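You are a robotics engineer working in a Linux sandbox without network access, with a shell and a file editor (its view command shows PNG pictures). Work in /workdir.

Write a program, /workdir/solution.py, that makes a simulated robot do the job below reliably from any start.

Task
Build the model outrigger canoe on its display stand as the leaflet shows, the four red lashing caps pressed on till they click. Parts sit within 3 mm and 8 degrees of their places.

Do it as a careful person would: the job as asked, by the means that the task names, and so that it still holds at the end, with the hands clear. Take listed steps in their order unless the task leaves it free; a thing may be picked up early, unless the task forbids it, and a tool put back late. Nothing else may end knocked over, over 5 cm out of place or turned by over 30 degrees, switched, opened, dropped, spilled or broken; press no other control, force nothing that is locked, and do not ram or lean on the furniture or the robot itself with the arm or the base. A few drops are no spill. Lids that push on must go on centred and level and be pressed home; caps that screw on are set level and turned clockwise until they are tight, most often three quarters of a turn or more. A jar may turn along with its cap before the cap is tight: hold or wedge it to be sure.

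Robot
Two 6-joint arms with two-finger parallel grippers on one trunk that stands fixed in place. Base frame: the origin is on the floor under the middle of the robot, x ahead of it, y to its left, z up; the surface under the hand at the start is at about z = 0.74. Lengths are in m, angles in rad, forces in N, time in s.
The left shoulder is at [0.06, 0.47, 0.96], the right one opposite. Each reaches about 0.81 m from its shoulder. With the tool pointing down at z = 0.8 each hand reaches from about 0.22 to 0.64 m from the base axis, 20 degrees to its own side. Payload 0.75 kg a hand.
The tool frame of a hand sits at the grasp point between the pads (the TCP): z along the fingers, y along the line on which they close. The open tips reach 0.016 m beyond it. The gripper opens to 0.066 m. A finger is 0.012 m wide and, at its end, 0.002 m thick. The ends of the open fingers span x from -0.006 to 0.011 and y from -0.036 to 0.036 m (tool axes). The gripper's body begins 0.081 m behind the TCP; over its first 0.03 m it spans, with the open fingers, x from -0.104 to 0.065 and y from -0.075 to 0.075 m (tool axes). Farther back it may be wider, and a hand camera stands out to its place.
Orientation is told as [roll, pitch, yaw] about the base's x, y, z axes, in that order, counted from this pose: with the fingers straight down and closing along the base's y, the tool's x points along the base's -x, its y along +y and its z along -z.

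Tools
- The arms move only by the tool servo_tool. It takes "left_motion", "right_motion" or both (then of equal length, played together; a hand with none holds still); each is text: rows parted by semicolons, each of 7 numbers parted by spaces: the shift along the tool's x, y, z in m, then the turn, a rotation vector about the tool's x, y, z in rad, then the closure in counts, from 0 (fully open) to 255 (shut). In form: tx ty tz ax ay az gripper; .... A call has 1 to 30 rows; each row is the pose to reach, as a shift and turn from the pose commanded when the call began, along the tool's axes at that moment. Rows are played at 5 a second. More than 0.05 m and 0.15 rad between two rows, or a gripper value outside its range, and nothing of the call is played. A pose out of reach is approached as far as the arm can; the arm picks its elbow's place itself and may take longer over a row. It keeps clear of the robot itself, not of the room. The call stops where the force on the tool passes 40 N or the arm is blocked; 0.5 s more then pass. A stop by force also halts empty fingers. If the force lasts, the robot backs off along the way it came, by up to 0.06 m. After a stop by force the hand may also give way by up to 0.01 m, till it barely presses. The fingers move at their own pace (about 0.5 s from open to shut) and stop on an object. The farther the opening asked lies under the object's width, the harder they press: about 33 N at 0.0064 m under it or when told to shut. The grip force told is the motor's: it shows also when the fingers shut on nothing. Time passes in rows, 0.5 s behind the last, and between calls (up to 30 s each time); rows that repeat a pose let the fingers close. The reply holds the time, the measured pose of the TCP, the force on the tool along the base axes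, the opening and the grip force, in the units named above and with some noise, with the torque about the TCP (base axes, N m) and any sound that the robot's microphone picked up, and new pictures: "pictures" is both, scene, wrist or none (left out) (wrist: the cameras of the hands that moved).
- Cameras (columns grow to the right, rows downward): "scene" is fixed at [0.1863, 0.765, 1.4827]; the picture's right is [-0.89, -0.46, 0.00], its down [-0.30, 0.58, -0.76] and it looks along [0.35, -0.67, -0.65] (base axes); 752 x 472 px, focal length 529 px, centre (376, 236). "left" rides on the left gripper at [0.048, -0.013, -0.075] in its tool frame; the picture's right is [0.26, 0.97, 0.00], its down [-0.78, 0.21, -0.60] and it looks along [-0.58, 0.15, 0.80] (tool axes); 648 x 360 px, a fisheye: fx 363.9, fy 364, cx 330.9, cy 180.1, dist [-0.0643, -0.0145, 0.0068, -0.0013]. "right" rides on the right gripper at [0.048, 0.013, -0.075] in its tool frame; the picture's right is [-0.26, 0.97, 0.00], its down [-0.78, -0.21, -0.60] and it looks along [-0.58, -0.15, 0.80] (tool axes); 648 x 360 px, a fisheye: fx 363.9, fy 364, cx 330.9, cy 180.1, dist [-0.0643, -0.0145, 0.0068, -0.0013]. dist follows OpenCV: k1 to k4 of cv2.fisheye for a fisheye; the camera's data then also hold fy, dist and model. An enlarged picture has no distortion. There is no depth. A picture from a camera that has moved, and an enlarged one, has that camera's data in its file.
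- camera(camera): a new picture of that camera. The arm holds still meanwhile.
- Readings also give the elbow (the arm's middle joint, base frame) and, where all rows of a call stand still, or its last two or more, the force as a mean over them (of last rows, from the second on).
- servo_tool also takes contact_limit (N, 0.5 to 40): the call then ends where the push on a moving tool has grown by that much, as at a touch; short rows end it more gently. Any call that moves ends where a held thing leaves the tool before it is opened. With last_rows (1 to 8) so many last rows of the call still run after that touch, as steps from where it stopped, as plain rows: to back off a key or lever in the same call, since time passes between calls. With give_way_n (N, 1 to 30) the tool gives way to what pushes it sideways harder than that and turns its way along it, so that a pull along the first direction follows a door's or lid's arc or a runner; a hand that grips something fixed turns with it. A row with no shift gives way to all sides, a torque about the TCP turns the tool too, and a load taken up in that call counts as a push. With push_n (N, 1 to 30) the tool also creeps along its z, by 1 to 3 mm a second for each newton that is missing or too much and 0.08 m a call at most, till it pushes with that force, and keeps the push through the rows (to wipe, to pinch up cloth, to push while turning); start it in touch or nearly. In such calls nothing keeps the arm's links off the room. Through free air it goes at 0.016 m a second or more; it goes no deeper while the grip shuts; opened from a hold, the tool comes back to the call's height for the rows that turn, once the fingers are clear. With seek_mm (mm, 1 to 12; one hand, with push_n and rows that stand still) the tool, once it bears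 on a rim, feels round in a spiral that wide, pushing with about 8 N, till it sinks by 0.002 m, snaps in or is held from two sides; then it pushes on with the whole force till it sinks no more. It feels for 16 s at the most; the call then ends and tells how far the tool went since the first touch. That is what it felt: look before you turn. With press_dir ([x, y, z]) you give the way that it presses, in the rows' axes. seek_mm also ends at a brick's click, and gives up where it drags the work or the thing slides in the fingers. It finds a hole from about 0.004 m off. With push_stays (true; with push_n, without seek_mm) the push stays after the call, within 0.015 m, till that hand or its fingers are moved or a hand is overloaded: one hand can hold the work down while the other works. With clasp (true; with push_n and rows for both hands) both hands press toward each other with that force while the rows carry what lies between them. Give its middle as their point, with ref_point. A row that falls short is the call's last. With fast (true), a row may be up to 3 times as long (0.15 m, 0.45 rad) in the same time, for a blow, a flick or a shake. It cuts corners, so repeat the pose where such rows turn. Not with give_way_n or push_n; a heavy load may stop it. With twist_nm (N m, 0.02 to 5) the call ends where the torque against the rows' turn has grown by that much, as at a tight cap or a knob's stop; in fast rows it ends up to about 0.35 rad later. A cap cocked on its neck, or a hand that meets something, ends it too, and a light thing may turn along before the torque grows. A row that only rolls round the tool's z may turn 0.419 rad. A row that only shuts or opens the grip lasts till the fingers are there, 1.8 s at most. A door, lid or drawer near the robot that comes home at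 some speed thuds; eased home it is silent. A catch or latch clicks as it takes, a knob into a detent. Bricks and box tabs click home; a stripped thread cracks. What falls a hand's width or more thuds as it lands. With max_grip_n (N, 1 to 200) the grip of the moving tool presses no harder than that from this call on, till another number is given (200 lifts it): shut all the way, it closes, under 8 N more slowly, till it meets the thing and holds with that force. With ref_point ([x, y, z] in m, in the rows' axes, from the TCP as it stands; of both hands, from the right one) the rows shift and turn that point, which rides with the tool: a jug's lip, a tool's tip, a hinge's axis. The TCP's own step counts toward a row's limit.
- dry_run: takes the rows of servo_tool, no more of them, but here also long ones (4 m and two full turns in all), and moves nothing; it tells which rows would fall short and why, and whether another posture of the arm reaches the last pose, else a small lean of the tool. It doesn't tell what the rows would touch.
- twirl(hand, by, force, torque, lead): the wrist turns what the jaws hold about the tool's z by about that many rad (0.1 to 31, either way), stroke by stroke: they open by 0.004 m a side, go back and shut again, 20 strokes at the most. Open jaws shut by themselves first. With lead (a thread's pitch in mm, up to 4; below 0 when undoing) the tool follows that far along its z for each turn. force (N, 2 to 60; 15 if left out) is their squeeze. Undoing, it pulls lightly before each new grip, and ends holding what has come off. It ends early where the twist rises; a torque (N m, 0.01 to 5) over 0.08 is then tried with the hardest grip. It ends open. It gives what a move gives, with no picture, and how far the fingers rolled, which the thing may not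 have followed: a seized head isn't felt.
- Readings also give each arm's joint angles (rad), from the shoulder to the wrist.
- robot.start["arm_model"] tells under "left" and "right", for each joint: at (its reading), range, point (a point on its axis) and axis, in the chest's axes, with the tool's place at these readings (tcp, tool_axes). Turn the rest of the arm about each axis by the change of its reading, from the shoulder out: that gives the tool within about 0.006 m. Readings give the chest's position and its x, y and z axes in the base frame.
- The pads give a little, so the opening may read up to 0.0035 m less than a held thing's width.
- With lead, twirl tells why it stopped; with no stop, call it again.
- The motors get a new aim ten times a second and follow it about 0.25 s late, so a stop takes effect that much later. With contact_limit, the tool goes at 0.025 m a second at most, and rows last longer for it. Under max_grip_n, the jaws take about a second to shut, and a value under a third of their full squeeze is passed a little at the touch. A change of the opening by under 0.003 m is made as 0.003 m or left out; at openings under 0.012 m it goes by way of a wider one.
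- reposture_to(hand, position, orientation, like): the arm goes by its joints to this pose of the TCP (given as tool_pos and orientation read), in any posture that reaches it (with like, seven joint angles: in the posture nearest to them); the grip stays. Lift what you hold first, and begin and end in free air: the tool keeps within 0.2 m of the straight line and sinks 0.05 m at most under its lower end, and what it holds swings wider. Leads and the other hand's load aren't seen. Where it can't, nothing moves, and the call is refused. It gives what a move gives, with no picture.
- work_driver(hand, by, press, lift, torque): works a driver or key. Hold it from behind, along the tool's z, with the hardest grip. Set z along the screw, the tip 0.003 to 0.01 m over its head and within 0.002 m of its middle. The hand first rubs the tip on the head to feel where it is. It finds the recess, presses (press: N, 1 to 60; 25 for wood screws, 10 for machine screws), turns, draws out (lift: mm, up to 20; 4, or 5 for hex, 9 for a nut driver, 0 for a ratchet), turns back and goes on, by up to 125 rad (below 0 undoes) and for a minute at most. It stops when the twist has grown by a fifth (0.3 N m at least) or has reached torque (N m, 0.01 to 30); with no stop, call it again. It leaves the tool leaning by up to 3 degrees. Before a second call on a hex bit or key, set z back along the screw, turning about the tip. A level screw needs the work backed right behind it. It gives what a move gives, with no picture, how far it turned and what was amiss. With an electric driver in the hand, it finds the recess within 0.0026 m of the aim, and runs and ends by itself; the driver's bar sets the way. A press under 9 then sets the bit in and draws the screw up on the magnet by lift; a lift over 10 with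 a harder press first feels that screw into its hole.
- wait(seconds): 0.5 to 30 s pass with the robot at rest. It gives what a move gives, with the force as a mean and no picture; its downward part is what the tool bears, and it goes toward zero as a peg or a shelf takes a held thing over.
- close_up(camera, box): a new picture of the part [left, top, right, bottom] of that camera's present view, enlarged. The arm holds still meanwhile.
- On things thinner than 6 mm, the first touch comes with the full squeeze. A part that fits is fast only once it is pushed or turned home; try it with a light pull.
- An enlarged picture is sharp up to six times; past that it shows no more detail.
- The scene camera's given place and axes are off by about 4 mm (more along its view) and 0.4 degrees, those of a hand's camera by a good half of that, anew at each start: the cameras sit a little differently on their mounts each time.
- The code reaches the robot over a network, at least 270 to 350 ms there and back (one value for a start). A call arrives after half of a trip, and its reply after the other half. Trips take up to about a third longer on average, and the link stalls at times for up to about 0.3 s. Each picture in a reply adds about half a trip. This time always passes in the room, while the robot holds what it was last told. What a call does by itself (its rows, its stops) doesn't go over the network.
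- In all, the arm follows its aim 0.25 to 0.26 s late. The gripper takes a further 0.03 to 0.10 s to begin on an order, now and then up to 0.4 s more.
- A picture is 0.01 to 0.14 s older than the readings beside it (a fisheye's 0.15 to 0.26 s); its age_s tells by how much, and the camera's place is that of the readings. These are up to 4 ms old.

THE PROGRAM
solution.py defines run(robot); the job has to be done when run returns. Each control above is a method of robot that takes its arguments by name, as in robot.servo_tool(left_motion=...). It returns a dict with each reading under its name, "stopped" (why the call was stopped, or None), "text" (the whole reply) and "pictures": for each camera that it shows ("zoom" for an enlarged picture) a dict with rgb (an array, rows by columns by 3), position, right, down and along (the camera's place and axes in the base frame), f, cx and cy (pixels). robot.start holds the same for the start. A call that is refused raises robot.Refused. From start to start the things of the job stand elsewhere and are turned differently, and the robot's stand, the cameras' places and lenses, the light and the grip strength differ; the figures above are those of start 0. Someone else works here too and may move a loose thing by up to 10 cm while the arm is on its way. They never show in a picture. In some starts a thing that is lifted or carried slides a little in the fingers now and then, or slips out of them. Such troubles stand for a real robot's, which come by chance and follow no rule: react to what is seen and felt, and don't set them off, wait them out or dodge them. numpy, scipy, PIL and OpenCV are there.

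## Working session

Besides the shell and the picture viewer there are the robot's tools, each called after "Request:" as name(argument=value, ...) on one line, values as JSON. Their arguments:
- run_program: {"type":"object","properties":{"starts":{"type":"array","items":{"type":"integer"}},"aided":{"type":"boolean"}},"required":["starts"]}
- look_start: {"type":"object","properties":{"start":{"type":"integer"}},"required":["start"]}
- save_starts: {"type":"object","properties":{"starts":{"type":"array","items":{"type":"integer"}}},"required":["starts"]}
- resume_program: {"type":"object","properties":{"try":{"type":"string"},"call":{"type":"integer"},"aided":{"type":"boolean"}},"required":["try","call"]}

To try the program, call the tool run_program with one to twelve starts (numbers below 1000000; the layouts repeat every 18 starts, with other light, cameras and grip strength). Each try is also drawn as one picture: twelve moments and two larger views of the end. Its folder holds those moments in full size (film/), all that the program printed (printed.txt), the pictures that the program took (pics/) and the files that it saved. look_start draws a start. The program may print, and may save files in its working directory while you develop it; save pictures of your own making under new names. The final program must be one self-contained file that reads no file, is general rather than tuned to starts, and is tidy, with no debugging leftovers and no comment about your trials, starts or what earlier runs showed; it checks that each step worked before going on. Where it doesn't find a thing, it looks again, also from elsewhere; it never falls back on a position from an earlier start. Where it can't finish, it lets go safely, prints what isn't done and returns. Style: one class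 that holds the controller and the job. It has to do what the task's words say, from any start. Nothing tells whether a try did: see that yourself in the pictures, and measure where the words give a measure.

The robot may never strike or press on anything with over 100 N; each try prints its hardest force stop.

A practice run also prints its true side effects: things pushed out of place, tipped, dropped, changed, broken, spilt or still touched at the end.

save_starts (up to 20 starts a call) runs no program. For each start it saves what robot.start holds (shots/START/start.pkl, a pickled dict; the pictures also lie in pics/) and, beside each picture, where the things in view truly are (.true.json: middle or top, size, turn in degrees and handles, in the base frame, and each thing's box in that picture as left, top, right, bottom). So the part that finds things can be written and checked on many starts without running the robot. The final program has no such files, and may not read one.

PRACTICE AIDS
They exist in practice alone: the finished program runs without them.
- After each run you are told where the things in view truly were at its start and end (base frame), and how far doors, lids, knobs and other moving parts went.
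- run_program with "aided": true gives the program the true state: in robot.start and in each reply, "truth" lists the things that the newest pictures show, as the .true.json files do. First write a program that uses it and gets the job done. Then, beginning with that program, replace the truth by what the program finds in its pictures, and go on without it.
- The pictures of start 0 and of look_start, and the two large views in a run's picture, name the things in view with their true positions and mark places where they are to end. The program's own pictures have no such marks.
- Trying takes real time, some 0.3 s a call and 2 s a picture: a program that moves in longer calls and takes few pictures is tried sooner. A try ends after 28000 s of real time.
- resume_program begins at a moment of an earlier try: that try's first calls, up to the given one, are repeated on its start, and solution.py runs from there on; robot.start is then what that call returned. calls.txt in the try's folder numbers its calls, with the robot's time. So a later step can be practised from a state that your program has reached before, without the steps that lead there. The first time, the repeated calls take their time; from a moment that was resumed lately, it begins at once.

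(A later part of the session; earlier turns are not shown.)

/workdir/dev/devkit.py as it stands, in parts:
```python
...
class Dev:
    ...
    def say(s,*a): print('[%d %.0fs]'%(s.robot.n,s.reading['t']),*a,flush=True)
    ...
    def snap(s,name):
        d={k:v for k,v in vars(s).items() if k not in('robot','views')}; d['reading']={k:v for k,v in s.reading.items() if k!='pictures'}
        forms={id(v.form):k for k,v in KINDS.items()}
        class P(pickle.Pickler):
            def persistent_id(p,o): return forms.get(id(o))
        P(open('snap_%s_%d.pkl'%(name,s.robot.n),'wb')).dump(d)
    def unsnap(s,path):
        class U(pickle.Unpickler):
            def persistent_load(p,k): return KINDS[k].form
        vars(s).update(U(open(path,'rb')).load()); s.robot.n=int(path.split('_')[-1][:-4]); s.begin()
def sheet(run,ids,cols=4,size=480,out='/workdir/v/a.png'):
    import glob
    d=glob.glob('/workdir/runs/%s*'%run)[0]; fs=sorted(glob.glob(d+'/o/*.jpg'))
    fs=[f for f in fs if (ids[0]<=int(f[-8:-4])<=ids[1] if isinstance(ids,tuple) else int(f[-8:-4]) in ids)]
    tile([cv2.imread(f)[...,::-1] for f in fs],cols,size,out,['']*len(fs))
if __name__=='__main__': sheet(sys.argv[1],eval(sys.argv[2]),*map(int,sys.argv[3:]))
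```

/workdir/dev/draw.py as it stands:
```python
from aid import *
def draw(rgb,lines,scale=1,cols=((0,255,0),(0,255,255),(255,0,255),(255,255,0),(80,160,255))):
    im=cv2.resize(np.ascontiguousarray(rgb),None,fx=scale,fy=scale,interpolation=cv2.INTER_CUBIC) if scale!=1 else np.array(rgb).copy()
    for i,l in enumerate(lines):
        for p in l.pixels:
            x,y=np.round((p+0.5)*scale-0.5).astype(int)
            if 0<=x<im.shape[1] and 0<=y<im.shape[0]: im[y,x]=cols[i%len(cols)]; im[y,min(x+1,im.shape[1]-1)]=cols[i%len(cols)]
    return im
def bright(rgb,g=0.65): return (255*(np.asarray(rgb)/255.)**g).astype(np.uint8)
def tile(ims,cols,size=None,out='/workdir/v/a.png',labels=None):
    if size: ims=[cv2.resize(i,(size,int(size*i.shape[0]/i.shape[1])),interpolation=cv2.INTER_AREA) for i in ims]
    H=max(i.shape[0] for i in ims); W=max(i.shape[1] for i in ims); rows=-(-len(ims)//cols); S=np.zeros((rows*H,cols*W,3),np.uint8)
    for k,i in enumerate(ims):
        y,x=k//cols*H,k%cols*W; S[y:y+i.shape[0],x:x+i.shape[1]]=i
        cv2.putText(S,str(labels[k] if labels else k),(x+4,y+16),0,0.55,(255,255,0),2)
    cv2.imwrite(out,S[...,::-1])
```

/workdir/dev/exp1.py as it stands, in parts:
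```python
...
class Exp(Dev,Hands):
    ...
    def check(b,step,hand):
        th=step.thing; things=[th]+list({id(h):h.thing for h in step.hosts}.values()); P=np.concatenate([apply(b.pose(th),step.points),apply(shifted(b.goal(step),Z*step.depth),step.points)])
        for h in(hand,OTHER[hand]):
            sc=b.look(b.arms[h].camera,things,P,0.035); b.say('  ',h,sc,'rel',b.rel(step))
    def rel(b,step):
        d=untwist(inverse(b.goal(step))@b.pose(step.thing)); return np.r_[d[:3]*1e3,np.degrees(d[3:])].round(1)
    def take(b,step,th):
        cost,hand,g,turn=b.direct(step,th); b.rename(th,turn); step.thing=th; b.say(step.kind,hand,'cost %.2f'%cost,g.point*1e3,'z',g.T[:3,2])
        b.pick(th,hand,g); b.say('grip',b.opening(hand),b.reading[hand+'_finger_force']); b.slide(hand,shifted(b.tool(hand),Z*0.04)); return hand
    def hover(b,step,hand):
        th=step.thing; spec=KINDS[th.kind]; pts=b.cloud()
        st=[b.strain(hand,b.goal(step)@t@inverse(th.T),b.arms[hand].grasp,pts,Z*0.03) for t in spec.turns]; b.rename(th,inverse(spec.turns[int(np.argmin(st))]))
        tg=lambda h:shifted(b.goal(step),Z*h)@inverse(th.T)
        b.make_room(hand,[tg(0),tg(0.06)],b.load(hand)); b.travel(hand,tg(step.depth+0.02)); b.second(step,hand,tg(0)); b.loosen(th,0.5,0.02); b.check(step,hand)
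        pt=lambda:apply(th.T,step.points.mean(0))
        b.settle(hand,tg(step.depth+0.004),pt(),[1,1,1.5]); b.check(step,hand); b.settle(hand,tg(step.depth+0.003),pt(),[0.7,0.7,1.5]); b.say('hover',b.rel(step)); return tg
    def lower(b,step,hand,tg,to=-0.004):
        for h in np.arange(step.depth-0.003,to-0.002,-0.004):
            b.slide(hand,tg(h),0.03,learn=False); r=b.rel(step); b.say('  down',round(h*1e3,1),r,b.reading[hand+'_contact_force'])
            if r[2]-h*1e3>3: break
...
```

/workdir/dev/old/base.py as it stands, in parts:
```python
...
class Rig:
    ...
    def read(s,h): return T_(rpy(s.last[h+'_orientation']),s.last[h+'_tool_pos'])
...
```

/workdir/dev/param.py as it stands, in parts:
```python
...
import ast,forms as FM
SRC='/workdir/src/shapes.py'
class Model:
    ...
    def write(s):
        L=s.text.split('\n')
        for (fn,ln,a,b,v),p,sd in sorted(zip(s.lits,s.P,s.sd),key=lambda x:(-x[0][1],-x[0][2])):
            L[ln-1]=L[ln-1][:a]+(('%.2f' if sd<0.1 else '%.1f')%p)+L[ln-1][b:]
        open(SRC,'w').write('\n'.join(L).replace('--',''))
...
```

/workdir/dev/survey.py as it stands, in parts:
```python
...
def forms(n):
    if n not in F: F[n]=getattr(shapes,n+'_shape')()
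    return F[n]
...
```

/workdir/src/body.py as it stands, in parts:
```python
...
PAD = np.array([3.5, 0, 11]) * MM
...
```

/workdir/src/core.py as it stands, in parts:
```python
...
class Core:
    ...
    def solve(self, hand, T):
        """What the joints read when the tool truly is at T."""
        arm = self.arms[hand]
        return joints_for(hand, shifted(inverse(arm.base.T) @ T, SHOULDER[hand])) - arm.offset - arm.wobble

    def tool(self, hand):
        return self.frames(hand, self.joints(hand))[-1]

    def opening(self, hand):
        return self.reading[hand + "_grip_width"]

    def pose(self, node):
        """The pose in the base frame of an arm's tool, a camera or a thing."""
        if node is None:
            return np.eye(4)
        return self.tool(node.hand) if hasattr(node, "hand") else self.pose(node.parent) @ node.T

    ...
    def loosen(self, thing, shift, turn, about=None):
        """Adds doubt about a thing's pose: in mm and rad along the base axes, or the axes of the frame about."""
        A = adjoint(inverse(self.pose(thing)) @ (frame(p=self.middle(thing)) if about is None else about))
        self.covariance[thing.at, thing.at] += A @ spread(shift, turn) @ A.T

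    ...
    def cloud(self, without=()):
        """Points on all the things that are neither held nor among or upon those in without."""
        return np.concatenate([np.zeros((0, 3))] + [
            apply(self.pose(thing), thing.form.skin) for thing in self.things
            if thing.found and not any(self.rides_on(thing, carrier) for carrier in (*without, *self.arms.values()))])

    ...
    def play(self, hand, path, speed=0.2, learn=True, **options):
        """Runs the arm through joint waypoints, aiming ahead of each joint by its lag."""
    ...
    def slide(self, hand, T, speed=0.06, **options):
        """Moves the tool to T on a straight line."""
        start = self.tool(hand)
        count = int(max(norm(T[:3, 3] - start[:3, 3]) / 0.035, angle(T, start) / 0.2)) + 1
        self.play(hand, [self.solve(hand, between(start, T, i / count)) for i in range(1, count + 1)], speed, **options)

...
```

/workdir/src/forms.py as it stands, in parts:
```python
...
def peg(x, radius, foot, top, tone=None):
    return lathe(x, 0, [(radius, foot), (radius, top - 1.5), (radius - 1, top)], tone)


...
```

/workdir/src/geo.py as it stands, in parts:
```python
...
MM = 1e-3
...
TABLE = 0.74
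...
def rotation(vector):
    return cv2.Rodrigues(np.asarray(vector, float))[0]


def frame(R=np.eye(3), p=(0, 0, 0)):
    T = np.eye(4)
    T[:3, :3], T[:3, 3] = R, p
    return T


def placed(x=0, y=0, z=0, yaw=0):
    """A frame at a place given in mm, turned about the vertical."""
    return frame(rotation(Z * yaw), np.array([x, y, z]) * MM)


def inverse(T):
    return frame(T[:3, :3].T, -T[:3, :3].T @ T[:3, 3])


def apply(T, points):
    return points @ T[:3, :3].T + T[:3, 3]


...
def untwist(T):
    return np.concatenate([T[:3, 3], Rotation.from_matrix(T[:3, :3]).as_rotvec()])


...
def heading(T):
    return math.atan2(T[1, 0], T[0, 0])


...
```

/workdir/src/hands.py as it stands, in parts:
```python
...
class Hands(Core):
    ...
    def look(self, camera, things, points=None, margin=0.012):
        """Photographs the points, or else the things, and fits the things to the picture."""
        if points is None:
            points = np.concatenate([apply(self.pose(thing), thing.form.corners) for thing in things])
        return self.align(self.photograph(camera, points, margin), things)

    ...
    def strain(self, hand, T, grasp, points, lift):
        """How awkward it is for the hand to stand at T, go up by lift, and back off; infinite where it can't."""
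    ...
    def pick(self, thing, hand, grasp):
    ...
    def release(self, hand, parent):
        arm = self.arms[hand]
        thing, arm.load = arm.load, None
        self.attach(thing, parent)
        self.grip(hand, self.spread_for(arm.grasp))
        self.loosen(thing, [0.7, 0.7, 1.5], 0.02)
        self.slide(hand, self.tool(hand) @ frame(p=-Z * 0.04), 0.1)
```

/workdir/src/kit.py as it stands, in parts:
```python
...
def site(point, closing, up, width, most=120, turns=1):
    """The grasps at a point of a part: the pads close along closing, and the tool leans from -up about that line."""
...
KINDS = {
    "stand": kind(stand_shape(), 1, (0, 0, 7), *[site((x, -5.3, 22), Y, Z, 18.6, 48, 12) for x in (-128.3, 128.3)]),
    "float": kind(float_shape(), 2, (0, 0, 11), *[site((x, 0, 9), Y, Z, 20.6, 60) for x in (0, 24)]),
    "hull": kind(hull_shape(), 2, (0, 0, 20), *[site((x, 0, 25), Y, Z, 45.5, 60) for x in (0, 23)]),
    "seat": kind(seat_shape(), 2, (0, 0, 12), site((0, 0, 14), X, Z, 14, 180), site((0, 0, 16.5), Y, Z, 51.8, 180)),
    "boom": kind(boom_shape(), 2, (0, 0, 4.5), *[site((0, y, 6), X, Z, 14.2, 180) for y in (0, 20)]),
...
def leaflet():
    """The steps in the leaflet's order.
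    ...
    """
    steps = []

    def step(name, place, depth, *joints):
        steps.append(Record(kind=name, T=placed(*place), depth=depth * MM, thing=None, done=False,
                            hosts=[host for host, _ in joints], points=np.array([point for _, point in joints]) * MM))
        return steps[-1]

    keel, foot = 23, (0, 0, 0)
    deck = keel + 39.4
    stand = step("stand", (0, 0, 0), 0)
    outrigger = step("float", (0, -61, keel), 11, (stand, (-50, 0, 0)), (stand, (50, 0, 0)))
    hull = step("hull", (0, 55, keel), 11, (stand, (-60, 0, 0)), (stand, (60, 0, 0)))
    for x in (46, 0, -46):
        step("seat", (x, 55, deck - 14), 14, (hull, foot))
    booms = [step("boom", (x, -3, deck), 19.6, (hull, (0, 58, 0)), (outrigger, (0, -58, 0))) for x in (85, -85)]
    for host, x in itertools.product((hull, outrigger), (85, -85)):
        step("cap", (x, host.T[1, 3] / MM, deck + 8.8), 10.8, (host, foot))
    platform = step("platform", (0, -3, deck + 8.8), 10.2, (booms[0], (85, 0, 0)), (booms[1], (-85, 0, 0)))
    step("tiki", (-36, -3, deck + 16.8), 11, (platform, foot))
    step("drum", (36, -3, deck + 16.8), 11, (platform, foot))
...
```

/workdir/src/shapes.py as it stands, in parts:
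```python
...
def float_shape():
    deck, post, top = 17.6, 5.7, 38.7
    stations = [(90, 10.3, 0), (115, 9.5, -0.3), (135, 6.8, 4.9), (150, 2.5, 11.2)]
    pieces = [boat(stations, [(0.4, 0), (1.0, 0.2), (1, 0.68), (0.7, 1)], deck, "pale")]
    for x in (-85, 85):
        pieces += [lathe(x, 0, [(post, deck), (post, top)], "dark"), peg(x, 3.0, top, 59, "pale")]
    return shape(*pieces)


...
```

View /workdir/v/a.png

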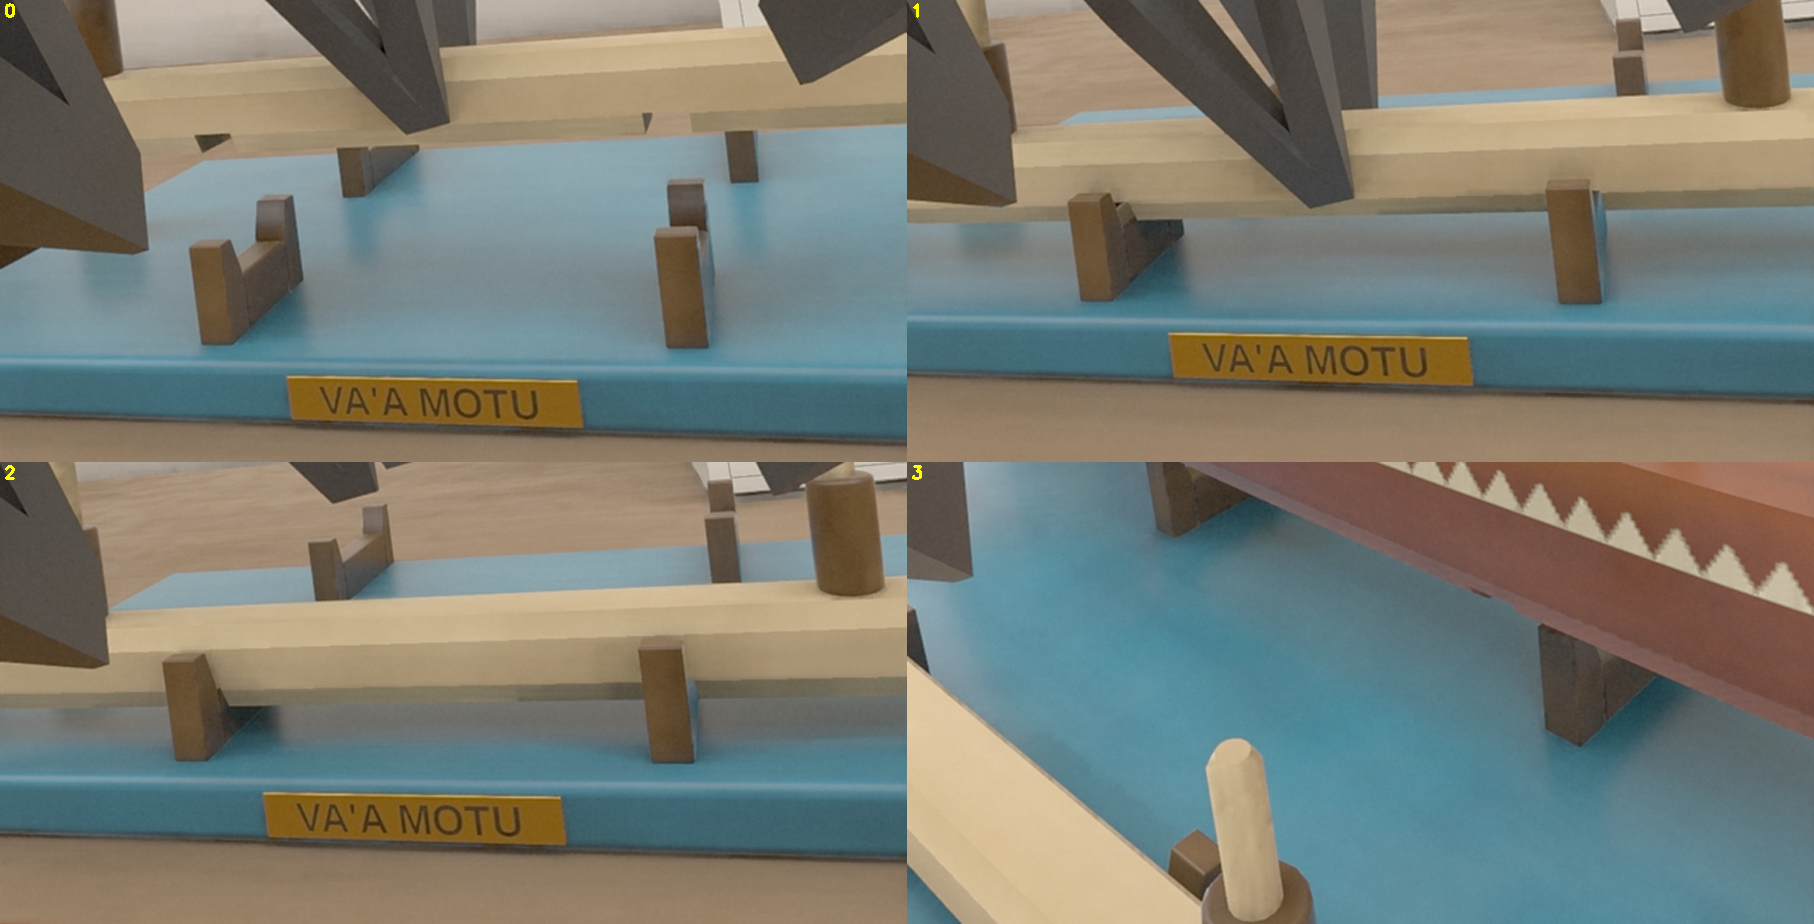

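```bash
cd /workdir && python - <<'EOF'
s=open('src/kit.py').read()
s=s.replace('''*[site((x, -5.3, 22), Y, Z, 18.6, 48, 12) for x in (-128.3, 128.3)]),''','''*[site((s * x, y, 24), Y, Z, width, 48) for s in (-1, 1) for x, y, width in ((50, -61, 37), (60, 55, 56.4))]),''')
s=s.replace("keel, foot = 23,","keel, foot = 22,").replace("(0, -61, keel), 11","(0, -61, keel), 12").replace("(0, 55, keel), 11","(0, 55, keel), 12")
open('src/kit.py','w').write(s)
s=open('src/shapes.py').read()
s=s.replace("[(radius, foot), (radius, top - 1.5), (radius - 1, top)]","") 
s=s.replace("[(0.4, 0), (1.0, 0.2), (1, 0.68), (0.7, 1)]","[(0.55, 0), (0.88, 0.22), (1, 0.65), (0.72, 1)]")
open('src/shapes.py','w').write(s)
s=open('src/forms.py').read()
s=s.replace("(radius, top - 1.5), (radius - 1, top)","(radius, top - 2.2), (radius - 1, top)")
open('src/forms.py','w').write(s)
s=open('dev/exp1.py').read()
s=s[:s.index("    def lower(")]+'''    def wiggle(b,step,hand,tg,h,r):
        T=tg(h); c=apply(b.pose(step.thing),step.points.mean(0)); two=len(step.points)>1
        path=[b.solve(hand,frame(p=c+r*MM*np.array([np.cos(a),np.sin(a),0]))@frame(rotation(Z*two*r*0.008*np.sin(2.3*a)))@frame(p=-c)@T) for a in np.arange(9)*np.pi/4]+[b.solve(hand,T)]
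        b.play(hand,path,0.05,learn=False)
    def lower(b,step,hand,tg):
        h=step.depth
        while True:
            h=max(h-0.004,-0.003); b.slide(hand,tg(h),0.03,learn=False); r=b.rel(step); b.say('  down',round(h*1e3,1),r,b.reading[hand+'_contact_force'])
            if r[2]<1.2: return True
            if r[2]-h*1e3>2.6:
                z=r[2]
                for rad in(1,1.8,2.6):
                    b.wiggle(step,hand,tg,(z-3)*MM,rad); r=b.rel(step); b.say('  wiggle',rad,r,b.reading[hand+'_contact_force'])
                    if r[2]<z-1.7 or r[2]<1.2: break
                else: return False
                if r[2]<1.2: return True
                h=r[2]*MM
    def letgo(b,step,hand):
        b.check(step,hand); b.release(hand,b.the('stand')); b.check(step,hand); step.done=True
    def drag(b,hand,to):
        st=b.the('stand'); spec=KINDS['stand']; pts=b.cloud([st]+[]); pts=np.concatenate([pts]+[apply(b.pose(t),t.form.skin) for t in b.things if t.parent is st])
        c=[b.strain(hand,b.pose(st)@g.T,g,pts,Z*0.01)+b.strain(hand,to@g.T,g,np.zeros((0,3)),Z*0.01) for g in spec.grasps]; g=spec.grasps[int(np.argmin(c))]; b.say('drag',min(c),g.point,g.T[:3,2])
        b.pick(st,hand,g); b.say('grip',b.opening(hand)); b.slide(hand,to@inverse(st.T),0.05,learn=False); b.say('pulled',untwist(inverse(to)@b.pose(st))*1e3,b.reading[hand+'_contact_force'])
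        c=frame(p=apply(b.tool(hand),PAD)); b.release(hand,None); W=b.pose(st); b.put(st,None,frame(rotation(Z*heading(W)),[*W[:2,3],TABLE])); b.loosen(st,[3,3,0.1],[1e-3,1e-3,0.12],c)
        b.say(b.look(b.scene,[st]),untwist(inverse(to)@b.pose(st))*1e3); b.say(b.look(b.arms[hand].camera,[st]),untwist(inverse(to)@b.pose(st))*1e3)
    def do(b,i):
        step=b.steps[i]; th=next(t for t in b.things if t.kind==step.kind and t.parent is None); hand=b.take(step,th); tg=b.hover(step,hand); b.snap('hover%d'%i); b.lower(step,hand,tg); b.letgo(step,hand); b.snap('done%d'%i)
def run(robot):
    b=Exp(Tap(robot)); b.unsnap('/workdir/runs/013_start4/snap_cal_26.pkl'); b.steps=leaflet(); b.steps[0].thing=b.the('stand')
    b.do(1); b.drag('left',placed(455,60,740,-np.pi/2)); b.do(2); b.drag('left',placed(365,35,740,-np.pi/2)); b.snap('drag')
    for i in range(3,8): b.do(i)
'''
open('dev/exp1.py','w').write(s)
EOF
ls runs/013_start4/*.pkl
```

```text
runs/013_start4/snap_cal_26.pkl
runs/013_start4/snap_drag_61.pkl
runs/013_start4/snap_float_49.pkl
runs/013_start4/snap_hull_90.pkl
```

Request:
resume_program(try="013_start4", call=26, aided=true)

```text
start 4: the program crashed; ended at 59 s after 0 calls; force stops 0; side effects: none; picture: runs/014_start4/film.png
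truly, at the start (base frame, m): canoe display stand middle [0.518, 0.05, 0.758], turned -90.0 degrees; canoe hull middle [0.317, 0.033, 0.769], turned -87.0 degrees; outrigger float middle [0.383, 0.076, 0.769], turned -91.0 degrees; outrigger boom middle [0.344, -0.452, 0.749], turned 105.0 degrees; outrigger boom middle [0.593, -0.148, 0.749], turned 71.0 degrees; canoe seat middle [0.425, -0.268, 0.751], turned -16.0 degrees; canoe seat middle [0.319, -0.254, 0.751], turned 146.0 degrees; canoe seat middle [0.404, -0.341, 0.751], turned -107.0 degrees; bamboo platform middle [0.531, -0.435, 0.753], turned -66.0 degrees; tiki figure middle [0.43, 0.246, 0.764], turned -78.0 degrees; little drum middle [0.305, 0.273, 0.755], turned 162.0 degrees; carved prow middle [0.515, 0.229, 0.746], turned 158.0 degrees; tall stern post middle [0.46, 0.462, 0.791], turned -90.0 degrees; paddle middle [0.385, 0.45, 0.799], turned -90.0 degrees; paddle middle [0.385, 0.37, 0.799], turned -90.0 degrees; large beige sail middle [0.56, 0.443, 0.873], turned -90.0 degrees
truly, at the end (base frame, m): canoe display stand middle [0.518, 0.05, 0.758], turned -90.0 degrees; canoe hull middle [0.317, 0.033, 0.769], turned -87.0 degrees; outrigger float middle [0.383, 0.076, 0.769], turned -91.0 degrees; outrigger boom middle [0.344, -0.452, 0.749], turned 105.0 degrees; outrigger boom middle [0.593, -0.148, 0.749], turned 71.0 degrees; canoe seat middle [0.425, -0.268, 0.751], turned -16.0 degrees; canoe seat middle [0.319, -0.254, 0.751], turned 146.0 degrees; canoe seat middle [0.404, -0.341, 0.751], turned -107.0 degrees; bamboo platform middle [0.531, -0.435, 0.753], turned -66.0 degrees; tiki figure middle [0.43, 0.246, 0.764], turned -78.0 degrees; little drum middle [0.305,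 0.273, 0.755], turned 162.0 degrees; carved prow middle [0.515, 0.229, 0.746], turned 158.0 degrees; tall stern post middle [0.46, 0.462, 0.791], turned -90.0 degrees; paddle middle [0.385, 0.45, 0.799], turned -90.0 degrees; paddle middle [0.385, 0.37, 0.799], turned -90.0 degrees; large beige sail middle [0.56, 0.443, 0.873], turned -90.0 degrees
Traceback (most recent call last):
  File "/workdir/dev/exp1.py", line 70, in run
    b=Exp(Tap(robot)); b.unsnap('/workdir/runs/013_start4/snap_cal_26.pkl'); b.steps=leaflet(); b.steps[0].thing=b.the('stand')
  File "/workdir/src/core.py", line 13, in __init__
    self.scene = self.camera("scene", None, camera_frame(robot.start["pictures"]["scene"]), spread([4, 4, 7], 0.007))
                                                         ~~~~~~~~~~~~~~~~~~~~~~~^^^^^^^^^
KeyError: 'scene'
```

```bash
cd /workdir && cat >> dev/devkit.py <<'EOF'
def resume(cls,robot,run,name):
    import glob
    b=cls.__new__(cls); b.robot=Tap(robot); b.unsnap(glob.glob('/workdir/runs/%s*/snap_%s_*.pkl'%(run,name))[-1]); return b
EOF
python - <<'EOF'
s=open('/workdir/dev/devkit.py').read()
m="if __name__=='__main__': sheet(sys.argv[1],eval(sys.argv[2]),*map(int,sys.argv[3:]))\n"
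s=s.replace(m,'')+m
open('/workdir/dev/devkit.py','w').write(s)
s=open('/workdir/dev/exp1.py').read()
s=s.replace("b=Exp(Tap(robot)); b.unsnap('/workdir/runs/013_start4/snap_cal_26.pkl');","b=resume(Exp,robot,'013','cal');")
open('/workdir/dev/exp1.py','w').write(s)
EOF
```

```text
(no output)
```

Request:
resume_program(try="013_start4", call=26, aided=true)

```text
start 4: the program crashed; ended at 369 s after 200 calls; force stops 0; side effects: none; picture: runs/015_start4/film.png
truly, at the start (base frame, m): canoe display stand middle [0.518, 0.05, 0.758], turned -90.0 degrees; canoe hull middle [0.317, 0.033, 0.769], turned -87.0 degrees; outrigger float middle [0.383, 0.076, 0.769], turned -91.0 degrees; outrigger boom middle [0.344, -0.452, 0.749], turned 105.0 degrees; outrigger boom middle [0.593, -0.148, 0.749], turned 71.0 degrees; canoe seat middle [0.425, -0.268, 0.751], turned -16.0 degrees; canoe seat middle [0.319, -0.254, 0.751], turned 146.0 degrees; canoe seat middle [0.404, -0.341, 0.751], turned -107.0 degrees; bamboo platform middle [0.531, -0.435, 0.753], turned -66.0 degrees; tiki figure middle [0.43, 0.246, 0.764], turned -78.0 degrees; little drum middle [0.305, 0.273, 0.755], turned 162.0 degrees; carved prow middle [0.515, 0.229, 0.746], turned 158.0 degrees; tall stern post middle [0.46, 0.462, 0.791], turned -90.0 degrees; paddle middle [0.385, 0.45, 0.799], turned -90.0 degrees; paddle middle [0.385, 0.37, 0.799], turned -90.0 degrees; large beige sail middle [0.56, 0.443, 0.873], turned -90.0 degrees
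truly, at the end (base frame, m): canoe display stand middle [0.371, 0.038, 0.758], turned -89.0 degrees; canoe hull middle [0.426, 0.039, 0.791], turned -89.0 degrees; outrigger float middle [0.31, 0.037, 0.791], turned -89.0 degrees; outrigger boom middle [0.37, -0.046, 0.811], turned 91.0 degrees; outrigger boom middle [0.593, -0.148, 0.749], turned 71.0 degrees; canoe seat middle [0.427, -0.007, 0.799], turned -89.0 degrees; canoe seat middle [0.426, 0.04, 0.799], turned 91.0 degrees; canoe seat middle [0.425, 0.086, 0.799], turned -89.0 degrees; bamboo platform middle [0.531, -0.435, 0.753], turned -66.0 degrees; tiki figure middle [0.397, 0.253, 0.751], turned -100.0 degrees; little drum middle [0.305, 0.273, 0.755], turned 162.0 degrees; carved prow middle [0.515, 0.229, 0.746], turned 158.0 degrees; tall stern post middle [0.46, 0.462, 0.791], turned -90.0 degrees; paddle middle [0.385, 0.45, 0.799], turned -90.0 degrees; paddle middle [0.385, 0.37, 0.799], turned -90.0 degrees; large beige sail middle [0.56, 0.443, 0.873], turned -90.0 degrees
0.2  0.2  0. ] [19.0, 19.7, -4.7]
[187 313s]   wiggle 2.6 [-1.   1.   1.6  0.1  0.   0.1] [17.8, 17.9, -6.8]
[188 313s]    right [0.799 0.781] rel [-0.4  0.7  0.6 -0.  -0.1 -0. ]
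[189 313s]    left [0.704 0.811] rel [-0.3  0.9  1.1  0.3  0.  -0. ]
[192 318s]    right [0.796 0.768] rel [-0.1  0.4  0.5 -0.4 -0.7  0. ]
[193 318s]    left [0.736 0.818] rel [ 0.   0.7  0.9  0.9 -0.6 -0.2]
[193 318s] boom right cost 0.10 [0. 0. 6.] z [ 0.  0. -1.]
[199 331s] grip 0.014 22.9
[204 347s]    right [0.739 0.782 0.802] rel [-0.9 -1.8 37.6 -0.4  1.6 -0. ]
[205 347s]    left [0.771 0.777 0.781] rel [-0.7 -0.9 36.7 -0.9 -0.  -0. ]
[210 353s]    right [0.734 0.708 0.797] rel [-0.7 -1.2 21.  -0.2  0.4  0.2]
[211 353s]    left [0.763 0.794 0.795] rel [-0.6 -0.9 20.9 -0.3  0.3  0.2]
[215 358s] hover [ 1.2 -0.3 22.5 -0.  -0.4  0.1]
[216 360s]   down 15.6 [-0.4 -0.2 14.3 -0.1 -0.2  0.1] [2.9, 3.1, 4.7]
[217 360s]   down 11.6 [-0.  -0.4 11.6 -0.1  0.  -0.2] [8.9, 12.7, -0.1]
[218 362s]   down 7.6 [ 0.2 -0.6  6.5  0.1  0.1  0.1] [3.9, 4.5, 5.7]
[219 363s]   down 3.6 [ 0.4 -0.9  1.8 -0.2 -0.2  0. ] [-14.5, -18.3, 1.6]
[220 364s]   down -0.4 [-0.8 -0.   1.1  0.   0.2  0. ] [1.4, 2.4, 10.0]
[221 364s]    right [0.735 0.816 0.747] rel [-0.7  0.1  1.   0.1  0.3  0.1]
[222 364s]    left [0.702 0.78  0.797] rel [-0.7  0.2  0.9  0.1  0.4  0.1]
[225 368s]    right [0.77  0.803 0.786] rel [-1.   0.3  1.5 -0.2 -0.   0.1]
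[226 368s]    left [0.691 0.782 0.783] rel [-1.1  0.4  1.3  0.4  1.5  0.1]
Traceback (most recent call last):
  File "/workdir/dev/exp1.py", line 72, in run
    for i in range(3,8): b.do(i)
                         ~~~~^^^
  File "/workdir/dev/exp1.py", line 68, in do
    step=b.steps[i]; th=next(t for t in b.things if t.kind==step.kind and t.parent is None); hand=b.take(step,th); tg=b.hover(step,hand); b.snap('hover%d'%i); b.lower(step,hand,tg); b.letgo(step,hand); b.snap('done%d'%i)
                                                                                                  ~~~~~~^^^^^^^^^
  File "/workdir/dev/exp1.py", line 33, in take
    cost,hand,g,turn=b.direct(step,th); b.rename(th,turn); step.thing=th; b.say(step.kind,hand,'cost %.2f'%cost,g.point*1e3,'z',g.T[:3,2])
    ^^^^^^^^^^^^^^^^
ValueError: not enough values to unpack (expected 4, got 1)
```

```bash
cd /workdir
grep -v "   right \|   left " runs/015_start4/printed.txt | cut -c1-110 | head -82
```

```text
[26 58s] float left cost 0.14 [0. 0. 9.] z [ 0.208  0.    -0.978]
[32 69s] grip 0.0196 22.9
[42 85s] hover [-0.2  0.1 15.1  0.1 -0.  -0.3]
[43 86s]   down 8.0 [-0.1  0.   7.5  0.2 -0.1 -0.1] [4.2, -2.9, 5.5]
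[44 87s]   down 4.0 [-0.5 -0.7  1.6 -0.2  0.  -0. ] [-15.2, 13.9, 3.2]
[45 88s]   down 0.0 [ 1.2  0.7  1.1  0.2 -0.3 -0.1] [0.4, 1.3, 8.3]
[51 93s] drag 2.2929663378340503e-07 [-0.05  -0.061  0.024] [ 0.  0. -1.]
[58 102s] grip 0.0372
[59 107s] pulled [-1.3    4.67   1.334 10.763 -6.761 15.358] [17.5, -13.9, -0.5]
[62 110s] [0.703] [-2.55   6.266 -0.011 -0.115  0.096 34.175]
[63 110s] [0.606] [-2.318  6.253 -0.013 -0.501 -0.011 33.917]
[63 110s] hull left cost 0.68 [ 0.  0. 25.] z [ 0.407  0.    -0.914]
[70 125s] grip 0.0468 23.0
[84 147s] hover [-0.6 -0.2 14.4  0.   0.2  0.1]
[85 149s]   down 8.0 [-2.5 -1.9  3.6 -0.4  0.7  0. ] [-12.1, 8.4, 3.5]
[86 150s]   down 4.0 [-0.5  0.1 -0.2 -0.2  0.3  0. ] [0.7, 0.0, 1.1]
[92 154s] drag 3.8667209128510665e-07 [-0.05  -0.061  0.024] [ 0.  0. -1.]
[100 173s] grip 0.0372
[101 178s] pulled [-2.659  5.718  0.72   4.614 -6.434 15.911] [13.8, -14.1, -6.9]
[104 181s] [0.73] [-3.865  6.134 -0.004 -0.059  0.065 23.567]
[105 181s] [0.667] [-3.83   6.175 -0.024 -0.14   0.025 23.629]
[105 181s] seat right cost 0.22 [ 0.   0.  16.5] z [ 0.208  0.    -0.978]
[112 193s] grip 0.051 22.9
[121 212s] hover [ 0.2 -0.1 16.3 -0.2 -0.2  0.1]
[122 215s]   down 10.0 [ 1.4  0.2  7.1 -0.3 -0.4 -0. ] [-2.3, -1.6, 4.1]
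[123 216s]   down 6.0 [-0.8 -0.3  7.5 -0.1  0.2 -0.2] [22.0, 22.2, -3.7]
[124 217s]   down 2.0 [ 0.5 -0.7 -0.1 -0.2 -0.3  0.1] [-12.1, -12.6, 5.4]
[130 222s] seat right cost 0.53 [ 0.   0.  16.5] z [ 0.407  0.    -0.914]
[137 234s] grip 0.051 23.1
[150 251s] hover [-0.1  0.7 16.8  0.1  0.1  0.3]
[151 252s]   down 10.0 [ 1.4 -0.3  7.6 -0.  -0.3 -0.1] [5.9, 4.1, 5.5]
[152 253s]   down 6.0 [-0.1  0.8  6.4  0.1  0.1 -0.2] [-11.3, -13.1, 5.1]
[153 254s]   down 2.0 [-0.4  0.   1.5  0.1  0.2 -0.2] [7.9, 6.1, 8.2]
[154 256s]   down -2.0 [-0.6  0.4  1.4 -0.   0.2 -0.1] [-19.4, -19.6, 5.8]
[155 258s]   wiggle 1 [-0.8  1.1  1.3  0.3  0.2  0.1] [20.6, 21.3, -3.7]
[156 261s]   wiggle 1.8 [-1.   1.3  1.6  0.2  0.1 -0.2] [21.5, 21.6, -5.3]
[157 264s]   wiggle 2.6 [-1.   0.7  1.2  0.   0.3 -0.1] [17.4, 17.8, -4.9]
[163 268s] seat right cost 1.08 [ 0.   0.  16.5] z [ 0.588  0.    -0.809]
[170 283s] grip 0.051 23.3
[180 298s] hover [-0.2  0.  18.4  0.2 -0.   0. ]
[181 301s]   down 10.0 [ 0.8  0.2  6.8 -0.2 -0.3 -0.3] [-12.3, -13.1, 4.6]
[182 302s]   down 6.0 [-0.1  0.7  6.7  0.  -0.2 -0.4] [1.7, 0.6, 4.8]
[183 303s]   down 2.0 [-0.4 -0.3  1.9 -0.2  0.   0.1] [-0.3, -0.6, 6.5]
[184 304s]   down -2.0 [-0.8  0.9  1.7  0.1  0.3 -0.1] [-2.8, -5.8, 9.3]
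[185 307s]   wiggle 1 [-1.  -0.1  2.1  0.2  0.3 -0.1] [5.0, 3.4, -5.4]
[186 310s]   wiggle 1.8 [-0.9  0.6  1.8  0.2  0.2  0. ] [19.0, 19.7, -4.7]
[187 313s]   wiggle 2.6 [-1.   1.   1.6  0.1  0.   0.1] [17.8, 17.9, -6.8]
[193 318s] boom right cost 0.10 [0. 0. 6.] z [ 0.  0. -1.]
[199 331s] grip 0.014 22.9
[215 358s] hover [ 1.2 -0.3 22.5 -0.  -0.4  0.1]
[216 360s]   down 15.6 [-0.4 -0.2 14.3 -0.1 -0.2  0.1] [2.9, 3.1, 4.7]
[217 360s]   down 11.6 [-0.  -0.4 11.6 -0.1  0.  -0.2] [8.9, 12.7, -0.1]
[218 362s]   down 7.6 [ 0.2 -0.6  6.5  0.1  0.1  0.1] [3.9, 4.5, 5.7]
[219 363s]   down 3.6 [ 0.4 -0.9  1.8 -0.2 -0.2  0. ] [-14.5, -18.3, 1.6]
[220 364s]   down -0.4 [-0.8 -0.   1.1  0.   0.2  0. ] [1.4, 2.4, 10.0]
Traceback (most recent call last):
  File "/workdir/dev/exp1.py", line 72, in run
    for i in range(3,8): b.do(i)
                         ~~~~^^^
  File "/workdir/dev/exp1.py", line 68, in do
    step=b.steps[i]; th=next(t for t in b.things if t.kind==step.kind and t.parent is None); hand=b.take(step,
                                                                                                  ~~~~~~^^^^^^
  File "/workdir/dev/exp1.py", line 33, in take
    cost,hand,g,turn=b.direct(step,th); b.rename(th,turn); step.thing=th; b.say(step.kind,hand,'cost %.2f'%cos
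    ^^^^^^^^^^^^^^^^
ValueError: not enough values to unpack (expected 4, got 1)
```

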